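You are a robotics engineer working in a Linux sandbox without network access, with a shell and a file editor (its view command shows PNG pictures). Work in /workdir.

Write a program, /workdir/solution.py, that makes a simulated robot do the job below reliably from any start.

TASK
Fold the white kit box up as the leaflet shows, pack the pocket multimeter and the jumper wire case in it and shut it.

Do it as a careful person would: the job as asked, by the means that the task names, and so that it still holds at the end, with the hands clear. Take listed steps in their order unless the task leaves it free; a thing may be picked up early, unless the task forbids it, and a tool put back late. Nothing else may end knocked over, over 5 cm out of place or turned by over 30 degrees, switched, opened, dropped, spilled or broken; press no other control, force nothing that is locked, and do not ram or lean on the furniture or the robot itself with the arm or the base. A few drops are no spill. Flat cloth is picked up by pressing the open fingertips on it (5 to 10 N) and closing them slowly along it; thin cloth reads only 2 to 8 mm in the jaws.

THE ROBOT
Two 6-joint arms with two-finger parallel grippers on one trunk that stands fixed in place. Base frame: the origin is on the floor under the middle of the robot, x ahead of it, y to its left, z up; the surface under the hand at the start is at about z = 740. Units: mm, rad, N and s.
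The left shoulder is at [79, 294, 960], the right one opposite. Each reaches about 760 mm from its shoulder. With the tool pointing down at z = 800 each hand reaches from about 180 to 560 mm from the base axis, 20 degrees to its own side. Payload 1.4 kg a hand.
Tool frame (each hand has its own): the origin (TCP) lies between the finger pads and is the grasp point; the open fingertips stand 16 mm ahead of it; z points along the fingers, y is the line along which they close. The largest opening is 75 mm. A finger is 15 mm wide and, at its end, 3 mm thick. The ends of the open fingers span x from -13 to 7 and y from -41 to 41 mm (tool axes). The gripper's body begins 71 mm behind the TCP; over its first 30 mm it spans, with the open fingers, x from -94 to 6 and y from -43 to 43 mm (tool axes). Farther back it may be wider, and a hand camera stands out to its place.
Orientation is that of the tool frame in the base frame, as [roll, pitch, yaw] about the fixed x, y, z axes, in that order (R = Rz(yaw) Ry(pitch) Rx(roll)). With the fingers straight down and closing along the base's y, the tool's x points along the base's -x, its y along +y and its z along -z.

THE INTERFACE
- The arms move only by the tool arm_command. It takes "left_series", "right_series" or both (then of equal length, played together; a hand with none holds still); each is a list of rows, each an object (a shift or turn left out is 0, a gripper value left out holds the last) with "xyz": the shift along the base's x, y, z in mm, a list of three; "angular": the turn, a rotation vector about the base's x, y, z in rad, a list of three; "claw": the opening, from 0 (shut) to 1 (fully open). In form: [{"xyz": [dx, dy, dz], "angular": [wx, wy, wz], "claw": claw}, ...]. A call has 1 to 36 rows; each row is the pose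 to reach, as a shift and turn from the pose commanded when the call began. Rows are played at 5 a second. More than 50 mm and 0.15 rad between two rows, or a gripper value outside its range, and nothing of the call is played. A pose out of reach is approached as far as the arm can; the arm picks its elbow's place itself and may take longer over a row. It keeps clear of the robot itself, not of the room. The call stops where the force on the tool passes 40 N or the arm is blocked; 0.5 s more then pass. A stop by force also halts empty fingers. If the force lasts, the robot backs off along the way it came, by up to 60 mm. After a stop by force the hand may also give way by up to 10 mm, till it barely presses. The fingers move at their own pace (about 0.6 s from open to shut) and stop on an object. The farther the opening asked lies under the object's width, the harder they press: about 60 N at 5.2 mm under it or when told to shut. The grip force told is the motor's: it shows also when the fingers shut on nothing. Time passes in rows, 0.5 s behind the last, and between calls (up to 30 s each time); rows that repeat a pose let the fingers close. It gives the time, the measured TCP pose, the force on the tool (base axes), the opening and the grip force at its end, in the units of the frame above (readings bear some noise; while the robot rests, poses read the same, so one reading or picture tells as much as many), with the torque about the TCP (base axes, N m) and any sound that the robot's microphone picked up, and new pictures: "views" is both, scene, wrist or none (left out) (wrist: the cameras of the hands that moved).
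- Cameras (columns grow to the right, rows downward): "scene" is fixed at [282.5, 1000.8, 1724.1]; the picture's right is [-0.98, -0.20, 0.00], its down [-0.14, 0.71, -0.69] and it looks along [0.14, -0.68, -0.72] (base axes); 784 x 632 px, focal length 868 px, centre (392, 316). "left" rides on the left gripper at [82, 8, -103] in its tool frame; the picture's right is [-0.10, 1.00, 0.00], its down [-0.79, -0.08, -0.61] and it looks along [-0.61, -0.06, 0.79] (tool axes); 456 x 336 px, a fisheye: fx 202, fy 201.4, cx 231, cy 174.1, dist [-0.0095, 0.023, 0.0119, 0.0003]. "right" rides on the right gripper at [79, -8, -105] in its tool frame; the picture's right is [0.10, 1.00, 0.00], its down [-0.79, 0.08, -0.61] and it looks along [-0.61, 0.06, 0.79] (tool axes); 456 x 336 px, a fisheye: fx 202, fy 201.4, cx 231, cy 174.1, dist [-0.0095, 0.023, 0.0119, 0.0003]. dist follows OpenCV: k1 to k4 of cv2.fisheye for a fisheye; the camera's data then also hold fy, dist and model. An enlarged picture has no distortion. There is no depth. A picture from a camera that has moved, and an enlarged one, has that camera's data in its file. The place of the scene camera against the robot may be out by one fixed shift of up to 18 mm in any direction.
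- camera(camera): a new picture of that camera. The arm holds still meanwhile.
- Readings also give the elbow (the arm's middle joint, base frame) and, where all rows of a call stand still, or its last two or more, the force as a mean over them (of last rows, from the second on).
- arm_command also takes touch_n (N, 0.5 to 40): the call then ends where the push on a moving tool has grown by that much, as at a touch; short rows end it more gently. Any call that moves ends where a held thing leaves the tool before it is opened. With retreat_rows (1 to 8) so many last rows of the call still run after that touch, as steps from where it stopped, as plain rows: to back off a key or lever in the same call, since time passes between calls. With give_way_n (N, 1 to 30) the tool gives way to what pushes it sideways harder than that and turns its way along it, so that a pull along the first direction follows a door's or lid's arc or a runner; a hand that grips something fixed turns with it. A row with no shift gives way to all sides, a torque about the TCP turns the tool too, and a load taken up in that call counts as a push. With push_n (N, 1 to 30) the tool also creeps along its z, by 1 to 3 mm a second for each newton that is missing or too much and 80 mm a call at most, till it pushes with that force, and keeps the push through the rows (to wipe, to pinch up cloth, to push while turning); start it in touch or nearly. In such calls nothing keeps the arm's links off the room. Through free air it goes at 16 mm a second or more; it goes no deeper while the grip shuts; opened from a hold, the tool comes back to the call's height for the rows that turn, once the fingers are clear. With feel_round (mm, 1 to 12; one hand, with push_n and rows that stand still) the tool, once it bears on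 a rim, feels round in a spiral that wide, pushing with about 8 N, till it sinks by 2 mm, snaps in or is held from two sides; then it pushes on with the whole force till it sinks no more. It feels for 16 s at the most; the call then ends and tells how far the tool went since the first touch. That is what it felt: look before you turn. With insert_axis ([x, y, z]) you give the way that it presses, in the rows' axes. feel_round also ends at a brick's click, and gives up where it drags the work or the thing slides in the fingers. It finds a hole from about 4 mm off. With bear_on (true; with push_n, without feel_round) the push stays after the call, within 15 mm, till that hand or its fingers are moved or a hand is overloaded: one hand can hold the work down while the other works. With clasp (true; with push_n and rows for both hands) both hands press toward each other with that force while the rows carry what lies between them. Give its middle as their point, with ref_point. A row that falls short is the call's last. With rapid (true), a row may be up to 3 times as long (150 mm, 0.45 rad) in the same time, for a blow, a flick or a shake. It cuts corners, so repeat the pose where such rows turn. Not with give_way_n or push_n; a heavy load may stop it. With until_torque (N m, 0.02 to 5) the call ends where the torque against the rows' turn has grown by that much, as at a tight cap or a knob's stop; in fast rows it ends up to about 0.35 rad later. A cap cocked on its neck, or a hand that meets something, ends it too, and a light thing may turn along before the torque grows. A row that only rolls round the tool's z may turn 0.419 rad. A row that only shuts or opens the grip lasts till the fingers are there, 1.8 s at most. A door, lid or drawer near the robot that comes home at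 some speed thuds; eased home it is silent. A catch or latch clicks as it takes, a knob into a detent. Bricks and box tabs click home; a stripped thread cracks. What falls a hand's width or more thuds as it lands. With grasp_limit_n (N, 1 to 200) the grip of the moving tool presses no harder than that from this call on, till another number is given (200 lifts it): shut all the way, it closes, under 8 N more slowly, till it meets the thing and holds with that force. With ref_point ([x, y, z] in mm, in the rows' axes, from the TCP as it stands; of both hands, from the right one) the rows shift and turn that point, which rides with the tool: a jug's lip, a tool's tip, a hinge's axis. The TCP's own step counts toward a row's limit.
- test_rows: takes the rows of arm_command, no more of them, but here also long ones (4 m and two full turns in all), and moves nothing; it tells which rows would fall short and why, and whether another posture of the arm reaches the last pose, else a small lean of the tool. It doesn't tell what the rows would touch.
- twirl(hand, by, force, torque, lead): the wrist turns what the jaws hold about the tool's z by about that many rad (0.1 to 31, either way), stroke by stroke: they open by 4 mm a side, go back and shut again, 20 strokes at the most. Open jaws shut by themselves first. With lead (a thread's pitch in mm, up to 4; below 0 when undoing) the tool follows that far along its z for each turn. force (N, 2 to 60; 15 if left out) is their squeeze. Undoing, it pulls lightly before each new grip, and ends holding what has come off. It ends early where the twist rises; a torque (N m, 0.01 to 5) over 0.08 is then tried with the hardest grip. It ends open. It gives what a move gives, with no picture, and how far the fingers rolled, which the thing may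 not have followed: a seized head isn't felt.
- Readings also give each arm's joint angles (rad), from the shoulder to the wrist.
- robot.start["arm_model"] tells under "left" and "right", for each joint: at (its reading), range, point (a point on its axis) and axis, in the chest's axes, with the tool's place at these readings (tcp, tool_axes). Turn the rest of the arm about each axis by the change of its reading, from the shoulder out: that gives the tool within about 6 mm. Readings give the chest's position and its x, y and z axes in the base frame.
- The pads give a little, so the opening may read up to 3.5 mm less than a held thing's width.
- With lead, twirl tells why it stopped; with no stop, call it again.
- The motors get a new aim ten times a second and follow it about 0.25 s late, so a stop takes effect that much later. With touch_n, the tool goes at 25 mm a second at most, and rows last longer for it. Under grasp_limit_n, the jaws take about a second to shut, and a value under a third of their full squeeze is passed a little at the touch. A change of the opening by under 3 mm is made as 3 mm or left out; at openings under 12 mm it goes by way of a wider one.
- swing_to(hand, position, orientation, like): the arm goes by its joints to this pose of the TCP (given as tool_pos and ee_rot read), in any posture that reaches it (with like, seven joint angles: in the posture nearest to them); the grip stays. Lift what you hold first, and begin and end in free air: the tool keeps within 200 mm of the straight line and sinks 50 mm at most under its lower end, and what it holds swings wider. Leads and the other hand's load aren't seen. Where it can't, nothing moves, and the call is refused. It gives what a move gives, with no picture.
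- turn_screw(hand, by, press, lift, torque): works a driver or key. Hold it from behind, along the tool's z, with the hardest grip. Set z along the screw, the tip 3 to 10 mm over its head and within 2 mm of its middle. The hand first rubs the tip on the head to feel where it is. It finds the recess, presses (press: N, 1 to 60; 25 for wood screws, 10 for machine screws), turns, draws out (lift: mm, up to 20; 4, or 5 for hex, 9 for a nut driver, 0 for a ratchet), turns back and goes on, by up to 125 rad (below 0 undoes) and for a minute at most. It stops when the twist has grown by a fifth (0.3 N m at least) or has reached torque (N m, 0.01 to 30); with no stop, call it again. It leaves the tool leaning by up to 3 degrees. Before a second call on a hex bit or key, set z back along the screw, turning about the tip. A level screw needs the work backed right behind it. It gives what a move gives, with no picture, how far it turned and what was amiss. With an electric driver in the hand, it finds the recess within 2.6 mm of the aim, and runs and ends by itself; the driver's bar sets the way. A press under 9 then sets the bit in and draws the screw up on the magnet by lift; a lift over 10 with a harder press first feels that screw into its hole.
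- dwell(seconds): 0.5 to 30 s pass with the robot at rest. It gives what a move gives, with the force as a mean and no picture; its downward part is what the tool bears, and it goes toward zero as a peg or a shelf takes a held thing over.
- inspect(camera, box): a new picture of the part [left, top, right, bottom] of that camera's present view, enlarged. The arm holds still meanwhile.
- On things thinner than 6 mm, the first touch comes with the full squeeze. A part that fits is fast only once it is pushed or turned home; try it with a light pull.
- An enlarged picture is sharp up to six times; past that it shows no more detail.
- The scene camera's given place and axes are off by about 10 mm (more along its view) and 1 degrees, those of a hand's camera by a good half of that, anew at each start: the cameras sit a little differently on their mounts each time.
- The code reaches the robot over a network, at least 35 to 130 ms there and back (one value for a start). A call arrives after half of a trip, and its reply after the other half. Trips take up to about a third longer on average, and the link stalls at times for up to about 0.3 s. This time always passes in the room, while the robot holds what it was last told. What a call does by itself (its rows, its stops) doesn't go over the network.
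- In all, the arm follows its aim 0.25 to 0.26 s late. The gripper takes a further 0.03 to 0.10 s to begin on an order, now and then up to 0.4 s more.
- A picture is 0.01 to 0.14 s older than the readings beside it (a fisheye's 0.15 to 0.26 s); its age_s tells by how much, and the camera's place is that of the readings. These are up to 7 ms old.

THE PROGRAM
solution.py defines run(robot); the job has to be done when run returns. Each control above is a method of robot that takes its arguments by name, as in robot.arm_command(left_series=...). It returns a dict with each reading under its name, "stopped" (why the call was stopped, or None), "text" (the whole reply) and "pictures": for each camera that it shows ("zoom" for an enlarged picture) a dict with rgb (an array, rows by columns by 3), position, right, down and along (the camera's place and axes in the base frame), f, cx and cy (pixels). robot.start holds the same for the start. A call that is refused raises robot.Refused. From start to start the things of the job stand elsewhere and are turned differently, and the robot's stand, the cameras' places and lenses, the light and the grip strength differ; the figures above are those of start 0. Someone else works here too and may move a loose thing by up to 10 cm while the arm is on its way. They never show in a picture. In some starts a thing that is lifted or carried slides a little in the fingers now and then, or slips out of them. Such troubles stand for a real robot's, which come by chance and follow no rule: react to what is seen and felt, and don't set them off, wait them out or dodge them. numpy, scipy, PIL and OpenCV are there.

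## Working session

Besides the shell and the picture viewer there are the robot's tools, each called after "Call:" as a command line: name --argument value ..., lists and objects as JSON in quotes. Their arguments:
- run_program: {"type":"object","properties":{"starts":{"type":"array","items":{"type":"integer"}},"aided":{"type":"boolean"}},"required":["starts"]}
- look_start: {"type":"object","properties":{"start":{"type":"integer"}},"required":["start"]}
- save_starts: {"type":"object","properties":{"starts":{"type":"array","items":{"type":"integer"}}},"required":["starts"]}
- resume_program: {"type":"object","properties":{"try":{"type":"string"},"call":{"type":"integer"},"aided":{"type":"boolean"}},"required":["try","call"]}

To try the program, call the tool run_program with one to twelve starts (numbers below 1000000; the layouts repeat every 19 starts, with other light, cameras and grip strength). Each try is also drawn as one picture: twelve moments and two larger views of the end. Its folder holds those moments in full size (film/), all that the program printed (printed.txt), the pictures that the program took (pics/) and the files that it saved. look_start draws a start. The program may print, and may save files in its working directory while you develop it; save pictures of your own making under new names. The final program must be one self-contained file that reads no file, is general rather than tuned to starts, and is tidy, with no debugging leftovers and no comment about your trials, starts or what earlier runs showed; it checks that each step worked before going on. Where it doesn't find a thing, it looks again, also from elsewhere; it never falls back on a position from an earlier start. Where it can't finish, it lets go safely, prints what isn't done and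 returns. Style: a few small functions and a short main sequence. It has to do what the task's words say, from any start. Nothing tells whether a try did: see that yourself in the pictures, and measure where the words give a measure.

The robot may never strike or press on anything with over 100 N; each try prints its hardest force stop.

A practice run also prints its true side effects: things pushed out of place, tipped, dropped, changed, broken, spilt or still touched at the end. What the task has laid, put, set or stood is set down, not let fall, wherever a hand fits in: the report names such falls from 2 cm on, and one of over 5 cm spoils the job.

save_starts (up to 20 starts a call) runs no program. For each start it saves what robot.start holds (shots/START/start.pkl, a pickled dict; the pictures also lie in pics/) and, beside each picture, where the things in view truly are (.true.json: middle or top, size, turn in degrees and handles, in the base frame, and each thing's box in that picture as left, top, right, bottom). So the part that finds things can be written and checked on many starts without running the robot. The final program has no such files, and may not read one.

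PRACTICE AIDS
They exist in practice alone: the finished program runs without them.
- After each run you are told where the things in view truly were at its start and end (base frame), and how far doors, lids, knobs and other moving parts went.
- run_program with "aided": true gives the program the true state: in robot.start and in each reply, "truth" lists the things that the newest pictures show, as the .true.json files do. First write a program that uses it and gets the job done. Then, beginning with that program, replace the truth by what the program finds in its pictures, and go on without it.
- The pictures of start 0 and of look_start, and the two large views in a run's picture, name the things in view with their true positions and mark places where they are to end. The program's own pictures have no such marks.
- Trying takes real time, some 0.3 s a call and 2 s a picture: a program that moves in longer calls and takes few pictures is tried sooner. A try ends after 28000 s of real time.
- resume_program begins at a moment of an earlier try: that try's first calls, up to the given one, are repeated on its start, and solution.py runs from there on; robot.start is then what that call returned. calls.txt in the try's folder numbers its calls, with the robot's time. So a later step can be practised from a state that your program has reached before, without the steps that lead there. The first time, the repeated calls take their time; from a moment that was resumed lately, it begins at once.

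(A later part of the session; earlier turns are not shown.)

```bash
cd /workdir; grep -v "closed\|rocked\|plan look\|^ look\|pinched\| in \| lead\| peak\| push\|seated\| press" runs/104_start61/log.txt | cut -c1-200 | tail -75
```

```text
 plan raise the lid right lid wing left 40 38 1 25.0 strain
 plan hold the box z[0.02,0.42,-0.91]x[0.79,-0.57,-0.24] 21.8 left side
[1242.4] #48 raise_lid back wall 131/132s2 130/132s1 > rlw=101 383,53,-3.6 | d-1,0,-0.1 rfe=90 wt=80 rlw=99
 plan raise the lid right lid wing left 40 38 1 24.9 joints
 plan hold the box z[0.03,0.42,-0.91]x[0.78,-0.57,-0.24] 21.8 left side
[1292.2] #50 raise_lid back wall 123/132s1 127/134s2 > rlw=97 384,53,-3.8 | d-1,0,0.2 rfe=90 wt=80 bw=5
 plan carry the pocket multimeter @426,54,-4 1 15 0 0 13.4 right side
 item pocket multimeter [ 456. -308.  -25.] 0.6
 [1313.9] taken r [ 69. -352.8 3.1][ 119.1 -372.3 3.2] e[ 0.3 -1.4 -1. ][-0. -0. -0.1] w53.8 F[0 0 2] t[0 0 0 0 0 0] | d-1,0,0.2 rfe=90 wt=80 bw=5 rlw=88
 [1321.7] carried r [14.5 -4.8 71.3][68.3 -4.6 71. ] e[-0.5 -2.4 -3. ][-0.1 0.3 0.1] w53.8 F[1 0 0] t | d-1,0,0.2 rfe=90 wt=80 bw=5 rlw=88
 recognise pocket multimeter 87 ('@0,0,-90', 21.7, 165.0)
 slid [0. 0. 0.] [0. 0. 0.]
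 [1330.1] down r [13.3 -2.7 7.9][67.1 -2.7 7.9] e[-1.8 -0.3 2.7][-0.2 0. -0. ] w53.8 F[0 0 2] t[ 0 -1 0 0 0 0] | d-1,0,0.1 rfe=90 wt=80 bw=5 rlw=88
 recognise pocket multimeter 85 ('@424,53,-4', 743.0, 0.0)
[1340.6] #55 pack pocket multimeter 164/183s4 166/182s1 > bw=7 rlw=91 383,55,-3.3 | d-1,-2,-0.3 rfe=90 wt=80 rlw=88
 plan carry the jumper wire case @342,62,-3 1 45 0 -12 9.9 pocket multimeter
 item jumper wire case [ 720. -131.  -34.] 0.57
PRINT Trying again, as the jumper wire case has to be taken another way.
[1353.4] #57 pack jumper wire case 166/181s1 164/179s1 > 383,55,-3.3 | d-0,-2,-0.3 rfe=90 wt=80 lfp=75
 plan carry the jumper wire case @342,62,-3 1 45 -25 -12 7.6 inner wall
 recognise jumper wire case 62 None
 item jumper wire case [ 720. -131.  -34.] 0.57
 [1370.2] taken r [ 312.1 -175.2 5.8][ 351. -207.3 13.1] e[-0.3 0.6 -1.5][ 0.1 0.2 -0.2] w50.9 F[2 0 1] t[ 0 1 -1 0 0 0] | d-0,-2,-0.4 rfe=90 wt=80 lfp=75
 [1380.2] carried r [-70.4 -29.6 77.8][-19.5 -29.4 77.4] e[-2.8 -3.7 -3.1][-0.7 0.5 0.2] w50.9 F[-3 -3 0] t | d-0,-2,-0.3 rfe=90 wt=80 lfp=75
 recognise jumper wire case 62 None
 slid [0. 0. 0.] [0. 0. 0.]
 [1386.6] down r [-65.3 -22.9 11.5][-14.4 -23. 12. ] e[2. 2.5 5.6][ 0.7 -0.5 -0.1] w50.9 F[-2 -2 5] t[ 0 0 0 -1 0 0] | d-0,-2,-0.3 rfe=90 wt=80 lfp=75
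 recognise jumper wire case 83 ('@338,64,1', 743.0, 0.0)
[1397.9] #62 pack jumper wire case 168/183s1 169/182s1 > 382,54,-3.2 | d-0,-2,-0.3 rfe=90 wt=80 lfp=75
 plan shut the lid 30 90 0 -90 40 25 23.8 pocket multimeter
 [1409.8] horn r [ -8. -68. 41.8][ -8. -68. 41.8] e[-1.4 -2.2 -5.2][-0.9 0.3 -0.1] w0.0 F[0 0 1] t[0 0 0 0 0 0] | d-0,-2,-0.3 rfe=90 wt=80 lfp=75
 [1418.5] under l [ -9. 276.3 1.6][ -9. 276.3 1.6] e[-2.3 -0.3 -2.5][-0.1 0.6 -0.3] w0.0 F[ 1 2 -1] t[0 0 0 0 0 0] | d3,-4,0.2 rfe=90 wt=80 bw=5 l=-2 lfp=75
 [1430.6] over l [ -7.2 -1.4 121.8][ -7.2 -1.4 121.8] e[-0.7 13.8 32.5][0.4 0.7 1. ] w0.0 F[ 0 9 16] t | d3,-10,-0.1 rfe=90 wt=80 bw=91 l=42 lfp=75
 [1432.8] drawn r [ -4.9 -62.5 28.3][ -4.9 -62.5 28.3] e[-1.4 -5.1 -6.5][-1.5 0.7 0.1] w0.0 F[0 0 0] t[0 0 0 0 0 0] | d3,-10,-0.1 rfe=90 wt=80 bw=91 l=42 lfp=75
PRINT Trying again, as the flap does not slide in.
travel left 1.3 lid flap
[1447.6] #65 shut_lid lid 165/192s5 140/160s3 > fw=86 bw=54 l=12 376,43,-3.3 | d4,17,3.0 rfe=90 fw=90 wt=80 bw=91 l=20 rlw=83
 plan shut the lid 30 90 0 -90 40 25 22.0 strain
 [1456.5] horn r [ -8.3 -68. 40.1][ -8.3 -68. 40.1] e[-1.7 -2.2 -6.8][-0.8 0.3 -0.1] w0.0 F[2 2 1] t[0 0 0 0 0 0] | d2,27,2.9 rfe=90 wt=80 bw=91 l=20 rlw=83
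 [1467.5] under l [ -7.1 189.7 148. ][ -7.1 189.7 148. ] e[-0.6 2.8 0.4][ 0.1 -0. -0. ] w0.0 F[-2 0 0] t[0 0 0 0 0 0] | d1,27,2.8 rfe=90 wt=80 bw=91 l=20 lfp=75
 [1474.3] over l [ -8. 0.5 122.9][ -8. 0.5 122.9] e[-1.5 15.6 33.6][0.5 0.5 1. ] w0.0 F[ 0 9 14] t | d1,-5,-0.5 rfe=90 wt=80 bw=91 l=42 rlw=79 lfp=75
 [1476.5] drawn r [ -8.3 -58.7 31.3][ -8.3 -58.7 31.3] e[-0.9 -3.7 -3.6][-0.5 0.4 -0.1] w0.0 F[-1 0 1] t[0 0 0 0 0 0] | d1,-6,-0.5 rfe=90 wt=80 bw=91 l=42 rlw=77 lfp=75
PRINT Trying again, as the flap does not slide in.
[1491.2] #68 shut_lid lid 149/171s3 139/146s2 > l=15 373,22,-2.9 | d4,20,2.8 rfe=90 bw=91 l=21
 plan carry the jumper wire case @380,-260,0 1 30 0 0 7.1 strain
 recognise jumper wire case 82 ('@331,22,1', 743.0, 0.0)
 [1517.2] taken r [-64.8 -8.4 9.3][-16. -4.9 9.5] e[1. 1.9 1.9][ 0.1 -0.2 0.1] w49.0 F[3 2 0] t[0 0 0 0 0 0] | d4,-12,-0.4 rfe=90 bw=46 l=21
 [1526.0] carried r [ -3.7 -288.7 23.3][ 45.2 -286.1 22.9] e[-0.1 0.1 -2.4][-0.3 0.5 0.2] w49.0 F[-1 0 -1] t | d4,-12,-0.4 rfe=90 bw=46 l=21
 recognise jumper wire case 62 None
 slid [0. 0. 0.] [0. 0. 0.]
 [1533.2] down r [ -3.5 -288.7 5.5][ 45.5 -286.5 5.5] e[-0.1 -0.2 3. ][-0.1 0. -0.3] w49.0 F[1 0 3] t[ 0 -1 0 0 -1 0] | d4,-12,-0.4 rfe=90 bw=46 l=21
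 recognise jumper wire case 62 None
 item jumper wire case [ 378. -263.    0.] 0.57
[1538.8] #72 aside jumper wire case  > 373,22,-2.9 | d4,-12,-0.4 rfe=90 bw=46 l=21
 plan carry the pocket multimeter @480,-260,0 1 30 0 -12 23.2 strain
 recognise pocket multimeter 90 ('@418,14,-3', 743.0, 0.0)
 [1560.2] taken r [18.2 -7.6 8. ][ 71.6 -13.3 18.1] e[-0.2 1.2 -0.5][-0.1 -0.2 -0.1] w54.7 F[0 0 0] t[0 0 0 0 0 0] | d4,-12,-0.5 rfe=90 bw=46 l=21
 [1568.3] carried r [ 91.5 -286.8 30.2][ 146.1 -284.2 30. ] e[-2. -2.8 -1.1][-0.9 0.2 -0.1] w54.7 F[-2 0 -1] t | d4,-12,-0.4 rfe=90 bw=46 l=21
 recognise pocket multimeter 62 None
 slid [0. 0. 0.] [0. 0. 0.]
 [1575.8] down r [ 94.8 -282.6 13.1][ 149.4 -279.9 13.5] e[ 1.1 1.1 10.8][ 0.2 -0.4 -0. ] w54.7 F[-4 0 7] t[ 0 -1 0 -1 -1 0] | d4,-12,-0.4 rfe=90 bw=46 l=21
 recognise pocket multimeter 62 None
 item pocket multimeter [ 477. -266.    4.] 0.6
[1581.6] #76 aside pocket multimeter  > 373,22,-2.9 | d4,-12,-0.5 rfe=90 bw=46 l=21
 plan move the box . left side left -35 0 1 25.0 strain
travel left 2.8 joints
[1610.5] #78 carried 123/125s2 124/125s1 > fw=90 bw=49 l=18 383,45,-2.3 | d0,-4,-0.6 rfe=90 bw=45 l=21
 plan shut the lid 30 90 0 -90 40 25 25.0 strain
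 [1624.2] horn r [ -9.9 -68.1 41.1][ -9.9 -68.1 41.1] e[-3.2 -2.2 -5.8][-1.2 0.5 -0. ] w0.0 F[1 2 0] t[0 0 0 0 0 0] | d1,-5,-0.6 rfe=90 bw=45 l=21
 [1635.5] under l [ -6.7 183.2 149.9][ -6.7 183.2 149.9] e[-0.3 -0.3 1.1][-0.1 -0.5 0.2] w0.0 F[-2 1 0] t[0 0 0 0 0 0] | d2,-5,-0.4 rfe=90 bw=45 l=21
 [1642.3] over l [ -7.1 -15.4 103. ][ -7.1 -15.4 103. ] e[-0.6 -0.1 13.6][-0.7 -0.1 -0. ] w0.0 F[-1 3 6] t | d2,-5,-0.4 rfe=90 bw=90 l=57
 [1644.5] drawn r [ -9.2 -60.5 34. ][ -9.2 -60.5 34. ] e[-3.4 -5.5 -0.9][-1. 0.5 -0.2] w0.0 F[-1 -2 3] t[0 0 0 0 0 0] | d2,-5,-0.3 rfe=90 bw=90 l=58 lfp=86
 [1654.7] out l [ -7.3 -30.3 44.4][ -7.3 -30.3 44.4] e[-0.9 -4.2 -6.9][ 0.1 -0.7 -0.5] w0.0 F[0 0 3] t | d0,-14,-0.8 rfe=90 bw=87 l=94 rlw=88 lfp=86
[1680.7] #82 shut_lid lid 123/126s3 123/125s1 122/122s0 121/122s0 > bw=87 l=93 380,36,-2.7 | d1,-4,-0.7 rfe=90 rbe=89 rlw=88 lfp=85
PRINT The box is folded up, packed and shut.
```

View /workdir/runs/104_start61/film.png

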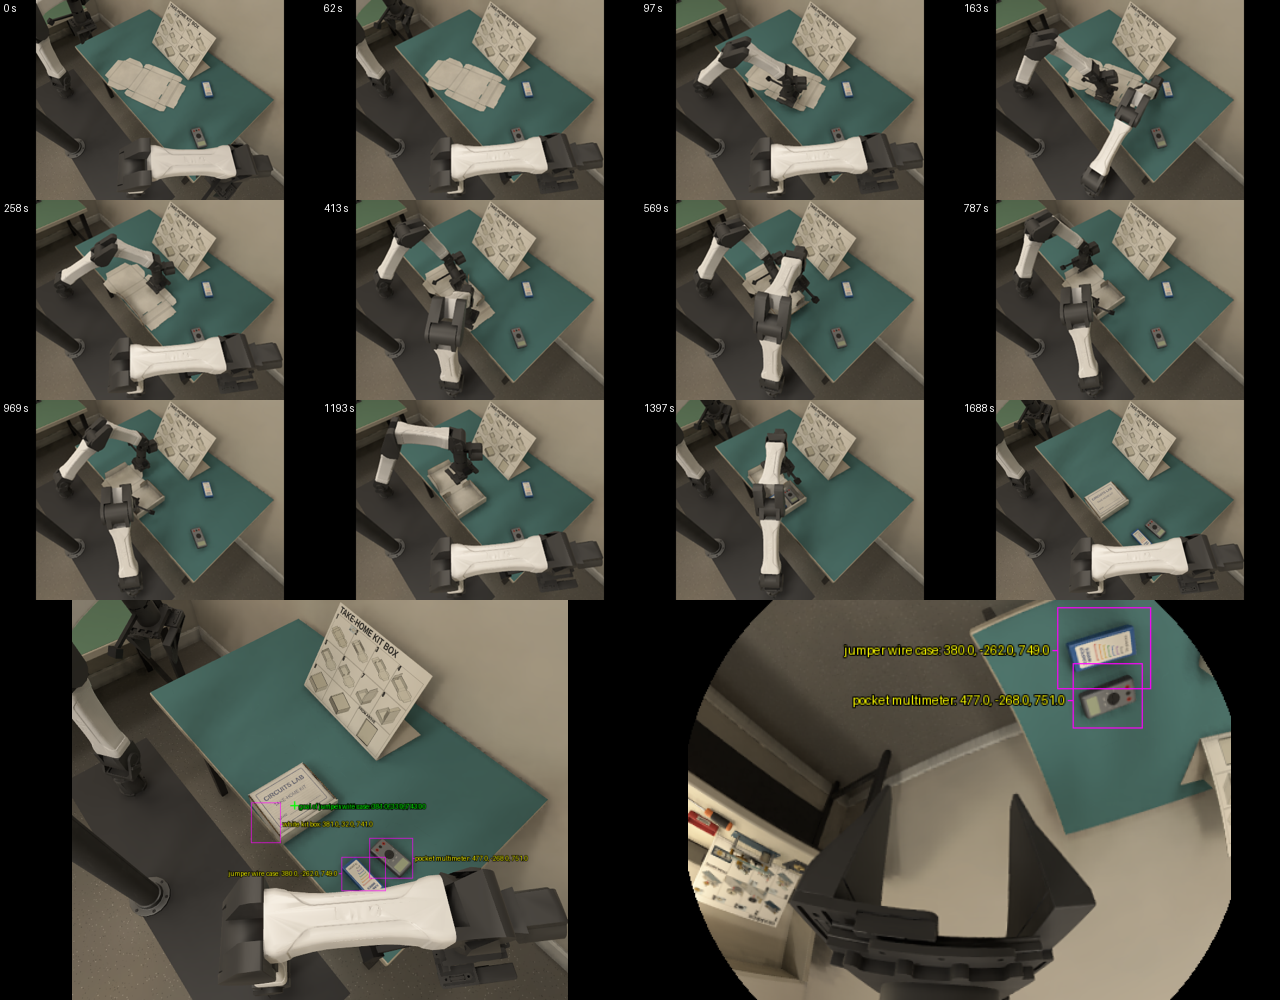

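```bash
cd /workdir; for r in runs/104_start*; do echo "== $r"; grep -h "bend_flap\|bend left lid\|raise_lid\| under \| over l\|upright" $r/log.txt | sed -E 's/ e\[[^]]*\]\[[^]]*\]//; s/ t\[[^]]*\]//; s/[0-9]+\/[0-9]+s[0-9] ?//g; s/\]\[[^]]*\]/]/' | cut -c1-135; done
```

```text
== runs/104_start39
 [847.8] upright l [ -4.2 66.9 222.6] w2.1 F[-2 2 -6] t | d-1,1,-0.0 bw=87 l=7 lfp=4
[882.4] #36 bend_flap lid flap > bw=6 l=-5 lfp=76 382,57,4.0 | d-1,1,0.1 bw=2 l=-2
[1190.2] #44 bend left lid wing > bw=8 llw=104 382,56,-2.3 | d-2,1,0.1 
[1245.8] #46 raise_lid back wall > bw=13 383,55,-2.7 | d-3,2,0.3 rbe=88 bw=10 rlw=99 llw=103
 [1361.9] under l [ -8.6 275.4 1.6] w0.0 F[ 3 2 -2] | d-0,-1,0.4 wt=79 iw=100 bw=10 l=-0 lfp=76
 [1374.2] over l [ -6.1 -14.6 101.4] w0.0 F[1 0 4] t | d-0,-2,0.3 wt=79 iw=100 bw=90 l=58 lfp=76
== runs/104_start50
 [848.0] upright l [ -3.6 65.7 222.1] w2.2 F[-1 3 -6] t | d-1,-1,0.0 wt=80 bw=87 l=8 lfp=5
[882.9] #36 bend_flap lid flap > bw=7 l=-6 lfp=76 393,53,-5.3 | d-2,-0,0.2 bw=3 l=-2 lfp=128
[1127.1] #42 bend left lid wing > bw=8 llw=105 393,51,-5.4 | d-2,0,0.1 
[1160.4] #44 raise_lid back wall > 392,50,-5.4 | d-3,1,0.1 rbe=88 bw=6 l=-1
[1209.2] #46 raise_lid back wall > 391,49,-5.4 | d-2,2,0.0 rbe=88 bw=6 l=-1
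[1259.2] #48 raise_lid back wall > 392,49,-5.3 | d-3,2,0.1 rbe=88 bw=6 l=-1
 [1371.9] under l [ -6.4 276.5 1.2] w0.0 F[2 1 0] | d-1,-1,0.3 iw=99 bw=6 l=-1 lfp=75
 [1384.1] over l [ -6.2 -14.8 100.8] w0.0 F[0 3 6] t | d-0,-4,0.1 iw=99 bw=90 l=58 lfp=75
== runs/104_start56
 [916.7] upright l [ -4. 65.5 220.3] w2.3 F[-1 2 -8] t | d5,-1,-0.0 bw=88 l=7 lfp=4
[952.1] #38 bend_flap lid flap > bw=8 l=-7 lfp=76 379,54,-1.8 | d3,-0,0.0 bw=3 l=-2 lfp=128
[1211.6] #44 bend left lid wing > bw=7 llw=104 378,52,-2.9 | d4,-1,-0.0 rbe=88 lbe=88
[1249.5] #46 raise_lid back wall > bw=12 380,51,-3.1 | d3,-0,0.0 rbe=88 lbe=88
 [1377.2] under l [ -8.5 275.8 0.3] w0.0 F[ 1 1 -1] | d5,-2,0.2 lbe=88 wt=79 iw=100 bw=10 l=-0 lfp=75
 [1389.7] over l [ -6.1 -14.1 100.2] w0.0 F[1 2 6] t | d5,-3,0.3 lbe=88 wt=79 iw=100 bw=90 l=58
== runs/104_start57
 [972.4] upright l [ -4.8 66.3 226. ] w2.0 F[-3 2 -5] t | d2,3,0.6 z743.0 wt=84 iw=95 bw=86 l=8 lfp=4
[1006.7] #44 bend_flap lid flap > wt=77 bw=6 l=-6 lfp=76 387,61,-1.4 | d2,3,0.6 wt=84 iw=95 bw=2 l=-1 lfp=129
[1256.5] #50 bend left lid wing > bw=6 llw=104 387,58,-2.1 | d3,3,0.4 wt=84 iw=95
[1293.8] #52 raise_lid back wall > bw=12 388,57,-2.2 | d2,3,0.4 rbe=88 wt=84 iw=95
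 [1413.6] under l [-10. 277.2 2.3] w0.0 F[2 1 0] | d2,3,0.3 lfe=90 wt=84 iw=95 bw=10 l=-1
 [1425.9] over l [ -7.4 -14.6 101.4] w0.0 F[0 2 4] t | d2,1,0.2 lfe=90 wt=84 iw=96 bw=90 l=59
== runs/104_start59
 [944.8] upright l [ -5.3 65.8 220.3] w2.7 F[-1 2 -6] t | d1,0,-0.1 fw=89 wt=84 iw=95 bw=88 l=7 lfp=4
[979.4] #40 bend_flap lid flap > bw=7 l=-6 lfp=76 384,60,-2.3 | d1,0,0.5 wt=84 iw=95 bw=2 l=-2 lfp=128
[1239.9] #46 bend left lid wing > bw=7 llw=104 385,56,-3.7 | d1,1,0.3 wt=83 iw=96
[1277.2] #48 raise_lid back wall > bw=13 386,55,-4.0 | d0,1,0.4 rbe=88 iw=96 bw=10 l=-0
 [1406.8] under l [ -8.9 276.9 2. ] w0.0 F[ 1 2 -1] t | d1,-2,0.5 iw=96 bw=10 l=-0
 [1419.0] over l [ -6.1 -14.6 101.4] w0.0 F[0 2 5] t | d1,-3,0.3 iw=96 bw=90 l=58
== runs/104_start60
 [1192.2] upright l [ -0.7 64.6 221.6] w2.1 F[-3 4 -9] t | d0,-2,-0.1 bw=88 l=6 lfp=4
[1226.8] #59 bend_flap lid flap > bw=7 l=-5 lfp=76 370,57,-6.2 | d-1,-1,0.3 bw=3 l=-2 lfp=128
== runs/104_start61
 [836.2] upright l [ -2.6 65.5 220.7] w1.9 F[-1 2 -8] t | d1,-1,-0.5 rfe=90 wt=81 bw=88 l=7 lfp=4
[870.0] #36 bend_flap lid flap > bw=12 l=-8 lfp=76 376,62,-0.8 | d-0,-2,-0.5 rfe=90 wt=81 bw=4 l=-2 lfp=128
[1169.9] #44 bend left lid wing > bw=8 llw=104 387,58,-8.6 | d1,-1,-0.0 rfe=90 fw=90 wt=80
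[1242.4] #48 raise_lid back wall > rlw=101 383,53,-3.6 | d-1,0,-0.1 rfe=90 wt=80 rlw=99
[1292.2] #50 raise_lid back wall > rlw=97 384,53,-3.8 | d-1,0,0.2 rfe=90 wt=80 bw=5
 [1418.5] under l [ -9. 276.3 1.6] w0.0 F[ 1 2 -1] | d3,-4,0.2 rfe=90 wt=80 bw=5 l=-2 lfp=75
 [1430.6] over l [ -7.2 -1.4 121.8] w0.0 F[ 0 9 16] t | d3,-10,-0.1 rfe=90 wt=80 bw=91 l=42 lfp=75
 [1467.5] under l [ -7.1 189.7 148. ] w0.0 F[-2 0 0] | d1,27,2.8 rfe=90 wt=80 bw=91 l=20 lfp=75
 [1474.3] over l [ -8. 0.5 122.9] w0.0 F[ 0 9 14] t | d1,-5,-0.5 rfe=90 wt=80 bw=91 l=42 rlw=79 lfp=75
 [1635.5] under l [ -6.7 183.2 149.9] w0.0 F[-2 1 0] | d2,-5,-0.4 rfe=90 bw=45 l=21
 [1642.3] over l [ -7.1 -15.4 103. ] w0.0 F[-1 3 6] t | d2,-5,-0.4 rfe=90 bw=90 l=57
== runs/104_start63
 [958.4] upright l [ -4.5 66.1 222.3] w2.0 F[ 0 1 -6] t | d7,-1,0.2 fw=90 bw=87 l=8 lfp=4
[992.7] #44 bend_flap lid flap > bw=7 l=-6 lfp=76 381,62,-2.1 | d6,1,0.4 bw=3 l=-2 lfp=128
[1253.3] #50 bend left lid wing > bw=6 llw=104 385,61,-2.8 | d5,1,-0.0 
[1290.2] #52 raise_lid back wall > bw=12 386,60,-3.0 | d5,2,-0.0 rbe=88
 [1414.0] under l [ -7.4 274.3 0.2] w0.0 F[ 3 1 -2] | d8,-1,0.4 wt=80 bw=10 l=-0
 [1426.2] over l [ -6. -13.8 101. ] w0.0 F[-1 1 6] t | d8,-2,0.2 wt=80 bw=90 l=58
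== runs/104_start64
 [875.7] upright l [ -7.3 66.3 220.3] w2.4 F[-2 2 -6] t | d-5,0,-0.3 bw=88 l=7 lfp=4
[910.5] #36 bend_flap lid flap > wt=78 bw=6 l=-4 lfp=76 380,57,-2.3 | d-5,1,0.0 bw=2 l=-2 lfp=128
[1160.8] #42 bend left lid wing > bw=7 llw=104 381,56,-3.0 | d-5,1,-0.0 lfp=75
[1197.8] #44 raise_lid back wall > bw=12 382,55,-3.2 | d-6,1,0.1 rbe=88 lbe=88
 [1349.1] under l [ -8.9 275.7 1.9] w0.0 F[ 3 2 -2] | d-3,-2,0.4 wt=79 iw=100 bw=10 l=-0 lfp=75
 [1361.4] over l [ -7.3 -15.3 101.9] w0.0 F[2 3 4] t | d-3,-2,0.3 wt=79 iw=100 bw=90 l=58 lfp=76
== runs/104_start67
 [945.5] upright l [ -6.5 66.5 223.9] w2.3 F[-4 1 -8] t | d7,2,0.2 rfe=90 fw=90 bw=87 l=7 lfp=5
[980.1] #44 bend_flap lid flap > bw=7 l=-5 lfp=76 379,41,5.5 | d7,2,0.6 rfe=90 fw=90 bw=3 l=-2 lfp=128
[1282.4] #52 bend left lid wing > bw=7 llw=104 380,53,-2.8 | d5,3,0.5 rfe=90 fw=90
[1338.3] #54 raise_lid back wall > bw=12 380,52,-2.8 | d5,3,0.3 rfe=90 lbe=87 fw=90
 [1506.8] under l [ -7.5 278.7 3.6] w0.0 F[ 4 2 -2] | d7,2,0.7 rfe=90 wt=79 iw=100 bw=10 l=-0 lfp=75
 [1519.1] over l [ -6. -13.5 99.8] w0.0 F[2 2 6] t | d7,1,0.6 rfe=90 wt=79 iw=100 bw=90 l=59
== runs/104_start71
 [985.4] upright l [ -5. 65. 225.8] w2.0 F[-1 1 -5] t | d3,2,-0.1 wt=81 bw=88 l=8 lfp=4
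[1020.0] #44 bend_flap lid flap > wt=78 bw=6 l=-4 lfp=76 368,72,3.5 | d4,4,0.4 wt=80 bw=2 l=-1 lfp=129
[1331.3] #52 bend left lid wing > bw=9 llw=103 371,55,-2.2 | d2,4,0.4 bw=6 l=-0
[1384.9] #54 raise_lid back wall > 370,52,-2.1 | d1,4,0.2 bw=6 l=-1
[1440.4] #56 raise_lid back wall > rlw=99 370,49,-2.7 | d0,5,0.3 wt=80 bw=6 rlw=95
 [1557.8] under l [ -7.9 276.9 1.5] w0.0 F[-1 -1 1] | d3,0,0.3 lbe=87 wt=80 bw=6 l=-2 lfp=76
 [1570.0] over l [ -7.4 -15.5 99.9] w0.0 F[-3 2 4] t | d3,-4,0.1 lbe=87 wt=80 bw=90 l=58 lfp=76
== runs/104_start74
 [939.5] upright l [ -2.1 65.3 225.1] w2.4 F[ 0 2 -5] t | d7,1,-0.2 rfe=90 fw=89 bw=87 l=8 lfp=5
[974.1] #40 bend_flap lid flap > bw=6 l=-4 lfp=76 376,61,-0.5 | d7,3,0.4 rfe=90 bw=3 l=-1 lfp=127
[1232.2] #46 bend left lid wing > llw=104 377,60,-0.8 | d7,2,0.0 rfe=90 lbe=88
[1269.7] #48 raise_lid back wall > bw=12 379,59,-0.9 | d6,3,-0.1 rfe=90 rbe=88 lbe=88
 [1399.6] under l [ -6.7 276.6 2.5] w0.0 F[ 2 0 -1] | d8,1,0.4 rfe=90 lfe=90 iw=98 bw=10 l=-0 lfp=75
 [1411.9] over l [ -7.3 -14.8 101.7] w0.0 F[1 2 4] t | d8,0,0.2 rfe=90 lfe=90 iw=98 bw=90 l=58 lfp=75
```

```bash
cd /workdir; grep -v "closed\|rocked\|plan look\|^ look\|pinched\| in \| lead\| peak\| push\|seated\| press" runs/104_start60/log.txt | cut -c1-170 | grep -n "multimeter\|aside\|carried\|PRINT\|#\|STOP" | head -90
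```

```text
6: item pocket multimeter [ 417. -125.   33.] 0.73
7:[48.5] #10 survey 208/224s2 207/224s0 253/264s2 204/222s1 90/96s2 193/208s1 142/144s2 170/197s1 213/226s2 122/128s0 145/156s1 > 499,266,-14.7 | d-1,1,0.1 
9:STOP 107.0 row 21 (left hand): the force on the tool passed its limit at 40 [] 21/29 q [-3 58 86 54 98 74] dq [  1   7   0 -13   4   4] gap 68 F [2 0 0]
12:[197.3] #13 bend left side 124/135s1 124/135s1 > ls=90 lfe=-18 lbe=-16 504,266,-16.1 | d-1,0,0.2 
16: [230.6] carried r [ 2.4 -481.9 20.9][ -21.5 -525.5 20.8] e[-0.4 0.1 -1.6][0.3 0.3 0.2] w49.7 F[ 0 -1 0] t | d-2,0,0.2 
22:[247.1] #17 aside jumper wire case  > 504,266,-16.1 | d-2,0,0.2 
23: plan carry the pocket multimeter @480,-220,0 1 0 0 0 25.0 strain
24: item pocket multimeter [ 417. -125.   32.] 0.63
25:PRINT Trying again, as the jaws missed the pocket multimeter.
26: recognise pocket multimeter 62 None
27: item pocket multimeter [450. -38.  28.] 0.55
28:[280.9] #20 bend right side 135/143s1 136/143s0 > 505,265,-16.2 | d-3,1,0.3 
29: plan carry the pocket multimeter @480,-220,0 1 0 0 0 25.0 strain
30: recognise pocket multimeter 66 ('@410,31,-148', 740.0, 0.0)
31:PRINT Trying again, as the jaws missed the pocket multimeter.
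32: recognise pocket multimeter 93 ('@411,31,-148', 740.0, 0.0)
33:[334.3] #23 bend right side 136/143s1 136/143s1 > 506,266,-16.2 | d-3,-0,0.3 
34: plan carry the pocket multimeter @480,-220,0 1 0 0 0 25.0 strain
35: recognise pocket multimeter 78 ('@415,24,-148', 740.0, 0.0)
36:PRINT Trying again, as the jaws missed the pocket multimeter.
37: recognise pocket multimeter 76 ('@434,39,-156', 740.0, 0.0)
38:[381.1] #26 bend right side 138/145s1 138/145s1 > 507,266,-16.1 | d-4,-1,0.3 
39: plan carry the pocket multimeter @480,-220,0 1 0 0 0 25.0 strain
40: recognise pocket multimeter 92 ('@437,32,-156', 740.0, 0.0)
41:PRINT Trying again, as the jaws missed the pocket multimeter.
42: recognise pocket multimeter 73 ('@456,43,-164', 740.0, 0.0)
43:[429.0] #29 bend right side 135/141s1 134/141s1 > 507,266,-16.2 | d-4,-1,0.3 
44: plan carry the pocket multimeter @480,-220,0 1 0 0 0 17.9 strain
45: recognise pocket multimeter 93 ('@461,36,-164', 740.0, 0.0)
46:PRINT Trying again, as the jaws missed the pocket multimeter.
47: recognise pocket multimeter 72 ('@481,45,-176', 740.0, 0.0)
48:[482.6] #32 bend right side 127/133s1 127/134s0 > 506,266,-16.2 | d-4,-0,0.3 
49: plan carry the pocket multimeter @480,-220,180 -1 -30 0 0 23.4 jumper wire case
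50: recognise pocket multimeter 62 None
51: item pocket multimeter [ 486.   -32.  -178.2] 0.53
53: [514.5] carried r [ 83.3 -488.5 17.4][ 134.8 -473.8 16.7] e[-2.1 -1.6 -5.4][-0.6 0.6 -0.1] w53.5 F[ 1 -1 -1] t | d-4,-0,0.2 
54: recognise pocket multimeter 83 ('@2,0,90', 22.7, 150.0)
57: recognise pocket multimeter 66 ('@442,125,80', 740.0, 0.0)
58:[527.1] #36 aside pocket multimeter  > 506,266,-16.2 | d-4,-0,0.2 
60:[556.9] #38 carried 92/96s1 92/96s1 > 383,58,-2.2 | d-2,-1,0.3 
62:STOP 626.4 row 11 (left hand): the force on the tool passed its limit at 40 [] 11/25 q [ 35  53  96  24  85 -60] dq [ 1  6  6  5 -2  1] gap 111 F [ 1  0 -1]
65:[698.4] #41 bend right side 75/83s5 75/83s0 > rs=96 rfe=-44 rbe=-41 379,55,-2.6 | d-3,3,0.3 
68:[754.6] #43 fold_ear right front ear 84/89s4 80/88s1 > rfe=88 373,53,-5.1 | d-3,1,-0.4 rfe=84
70:[796.9] #45 fold_ear left front ear 89/95s1 89/95s0 > lfe=88 371,52,-5.5 | d-1,2,-0.1 rfe=84
73:[922.2] #48 raise_front front wall 81/81s2 81/81s0 > fw=40 iw=23 370,56,-5.2 | d-0,-6,-0.6 fw=70 iw=26
80:[982.1] #52 lock_front front wall 78/78s0 77/78s0 > fw=89 wt=80 iw=99 370,55,-5.6 | d-1,-0,-0.1 
83:[1038.5] #54 fold_ear left back ear 77/80s1 77/80s0 > lbe=88 371,55,-5.8 | d-2,-0,0.3 
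84: plan fold the right back ear right back ear left 27.0 -90.0 -1 20 150 7.0 pocket multimeter
86:[1094.4] #56 fold_ear right back ear 89/91s1 89/91s1 > rbe=88 372,54,-6.1 | d-3,1,0.4 
90:[1226.8] #59 bend_flap lid flap 96/98s1 96/98s0 > bw=7 l=-5 lfp=76 370,57,-6.2 | d-1,-1,0.3 bw=3 l=-2 lfp=128
91: plan carry the pocket multimeter @480,-220,180 -1 -30 0 -6 21.6 jumper wire case
92: recognise pocket multimeter 79 ('@356,73,66', 743.0, 0.0)
93:PRINT Trying again, as the jaws missed the pocket multimeter.
94: recognise pocket multimeter 74 ('@311,4,174', 743.0, 0.0)
95:[1273.4] #62 bend right lid wing 98/102s1 98/102s1 > 370,53,-6.0 | d-1,2,0.1 bw=4 l=-2 lfp=128
96: plan carry the pocket multimeter @480,-220,0 -1 0 0 -12 19.2 jumper wire case
97: recognise pocket multimeter 87 ('@332,75,-114', 743.0, 0.0)
98:PRINT Trying again, as the pocket multimeter has to be taken another way.
99:[1287.5] #64 bend right lid wing 97/102s0 97/102s0 > rbe=83 371,54,-6.0 | d-2,2,0.1 rbe=88 bw=4 l=-2 lfp=128
100: plan carry the pocket multimeter @480,-220,0 1 0 0 0 25.0 strain
101: recognise pocket multimeter 85 ('@407,71,-22', 743.0, 0.0)
102:PRINT Trying again, as the pocket multimeter has to be taken another way.
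103:[1308.0] #66 bend right lid wing 99/102s0 98/101s0 > 371,53,-5.9 | d-2,3,0.0 rbe=88 bw=4 l=-2 lfp=128
104: plan carry the pocket multimeter @480,-220,0 1 15 0 0 19.4 jumper wire case
105: recognise pocket multimeter 84 ('@339,18,162', 743.0, 0.0)
106:PRINT Trying again, as the pocket multimeter has to be taken another way.
107:[1319.9] #68 bend right lid wing 96/101s1 100/101s0 > 370,54,-5.6 | d-1,2,-0.4 rbe=88 bw=4 l=-2 lfp=128
108: plan carry the pocket multimeter @480,-220,0 -1 0 0 0 23.3 jumper wire case
109: recognise pocket multimeter 86 ('@376,83,-126', 743.0, 0.0)
110:PRINT Trying again, as the jaws missed the pocket multimeter.
111: recognise pocket multimeter 87 ('@413,-11,164', 780.1, 35.0)
112:[1354.5] #71 bend right lid wing 98/101s1 98/101s0 > 371,53,-5.9 | d-2,3,-0.1 rbe=88 bw=4 l=-2 lfp=128
113: plan carry the pocket multimeter @480,-220,180 -1 -45 0 0 22.3 jumper wire case
114: recognise pocket multimeter 84 ('@400,104,78', 743.0, 0.0)
115:PRINT Trying again, as the jaws missed the pocket multimeter.
116: recognise pocket multimeter 83 ('@418,21,166', 743.0, 0.0)
117:[1394.0] #74 bend right lid wing 99/102s0 99/102s0 > 371,53,-5.9 | d-2,3,-0.1 rbe=88 bw=4 l=-2 lfp=128
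```

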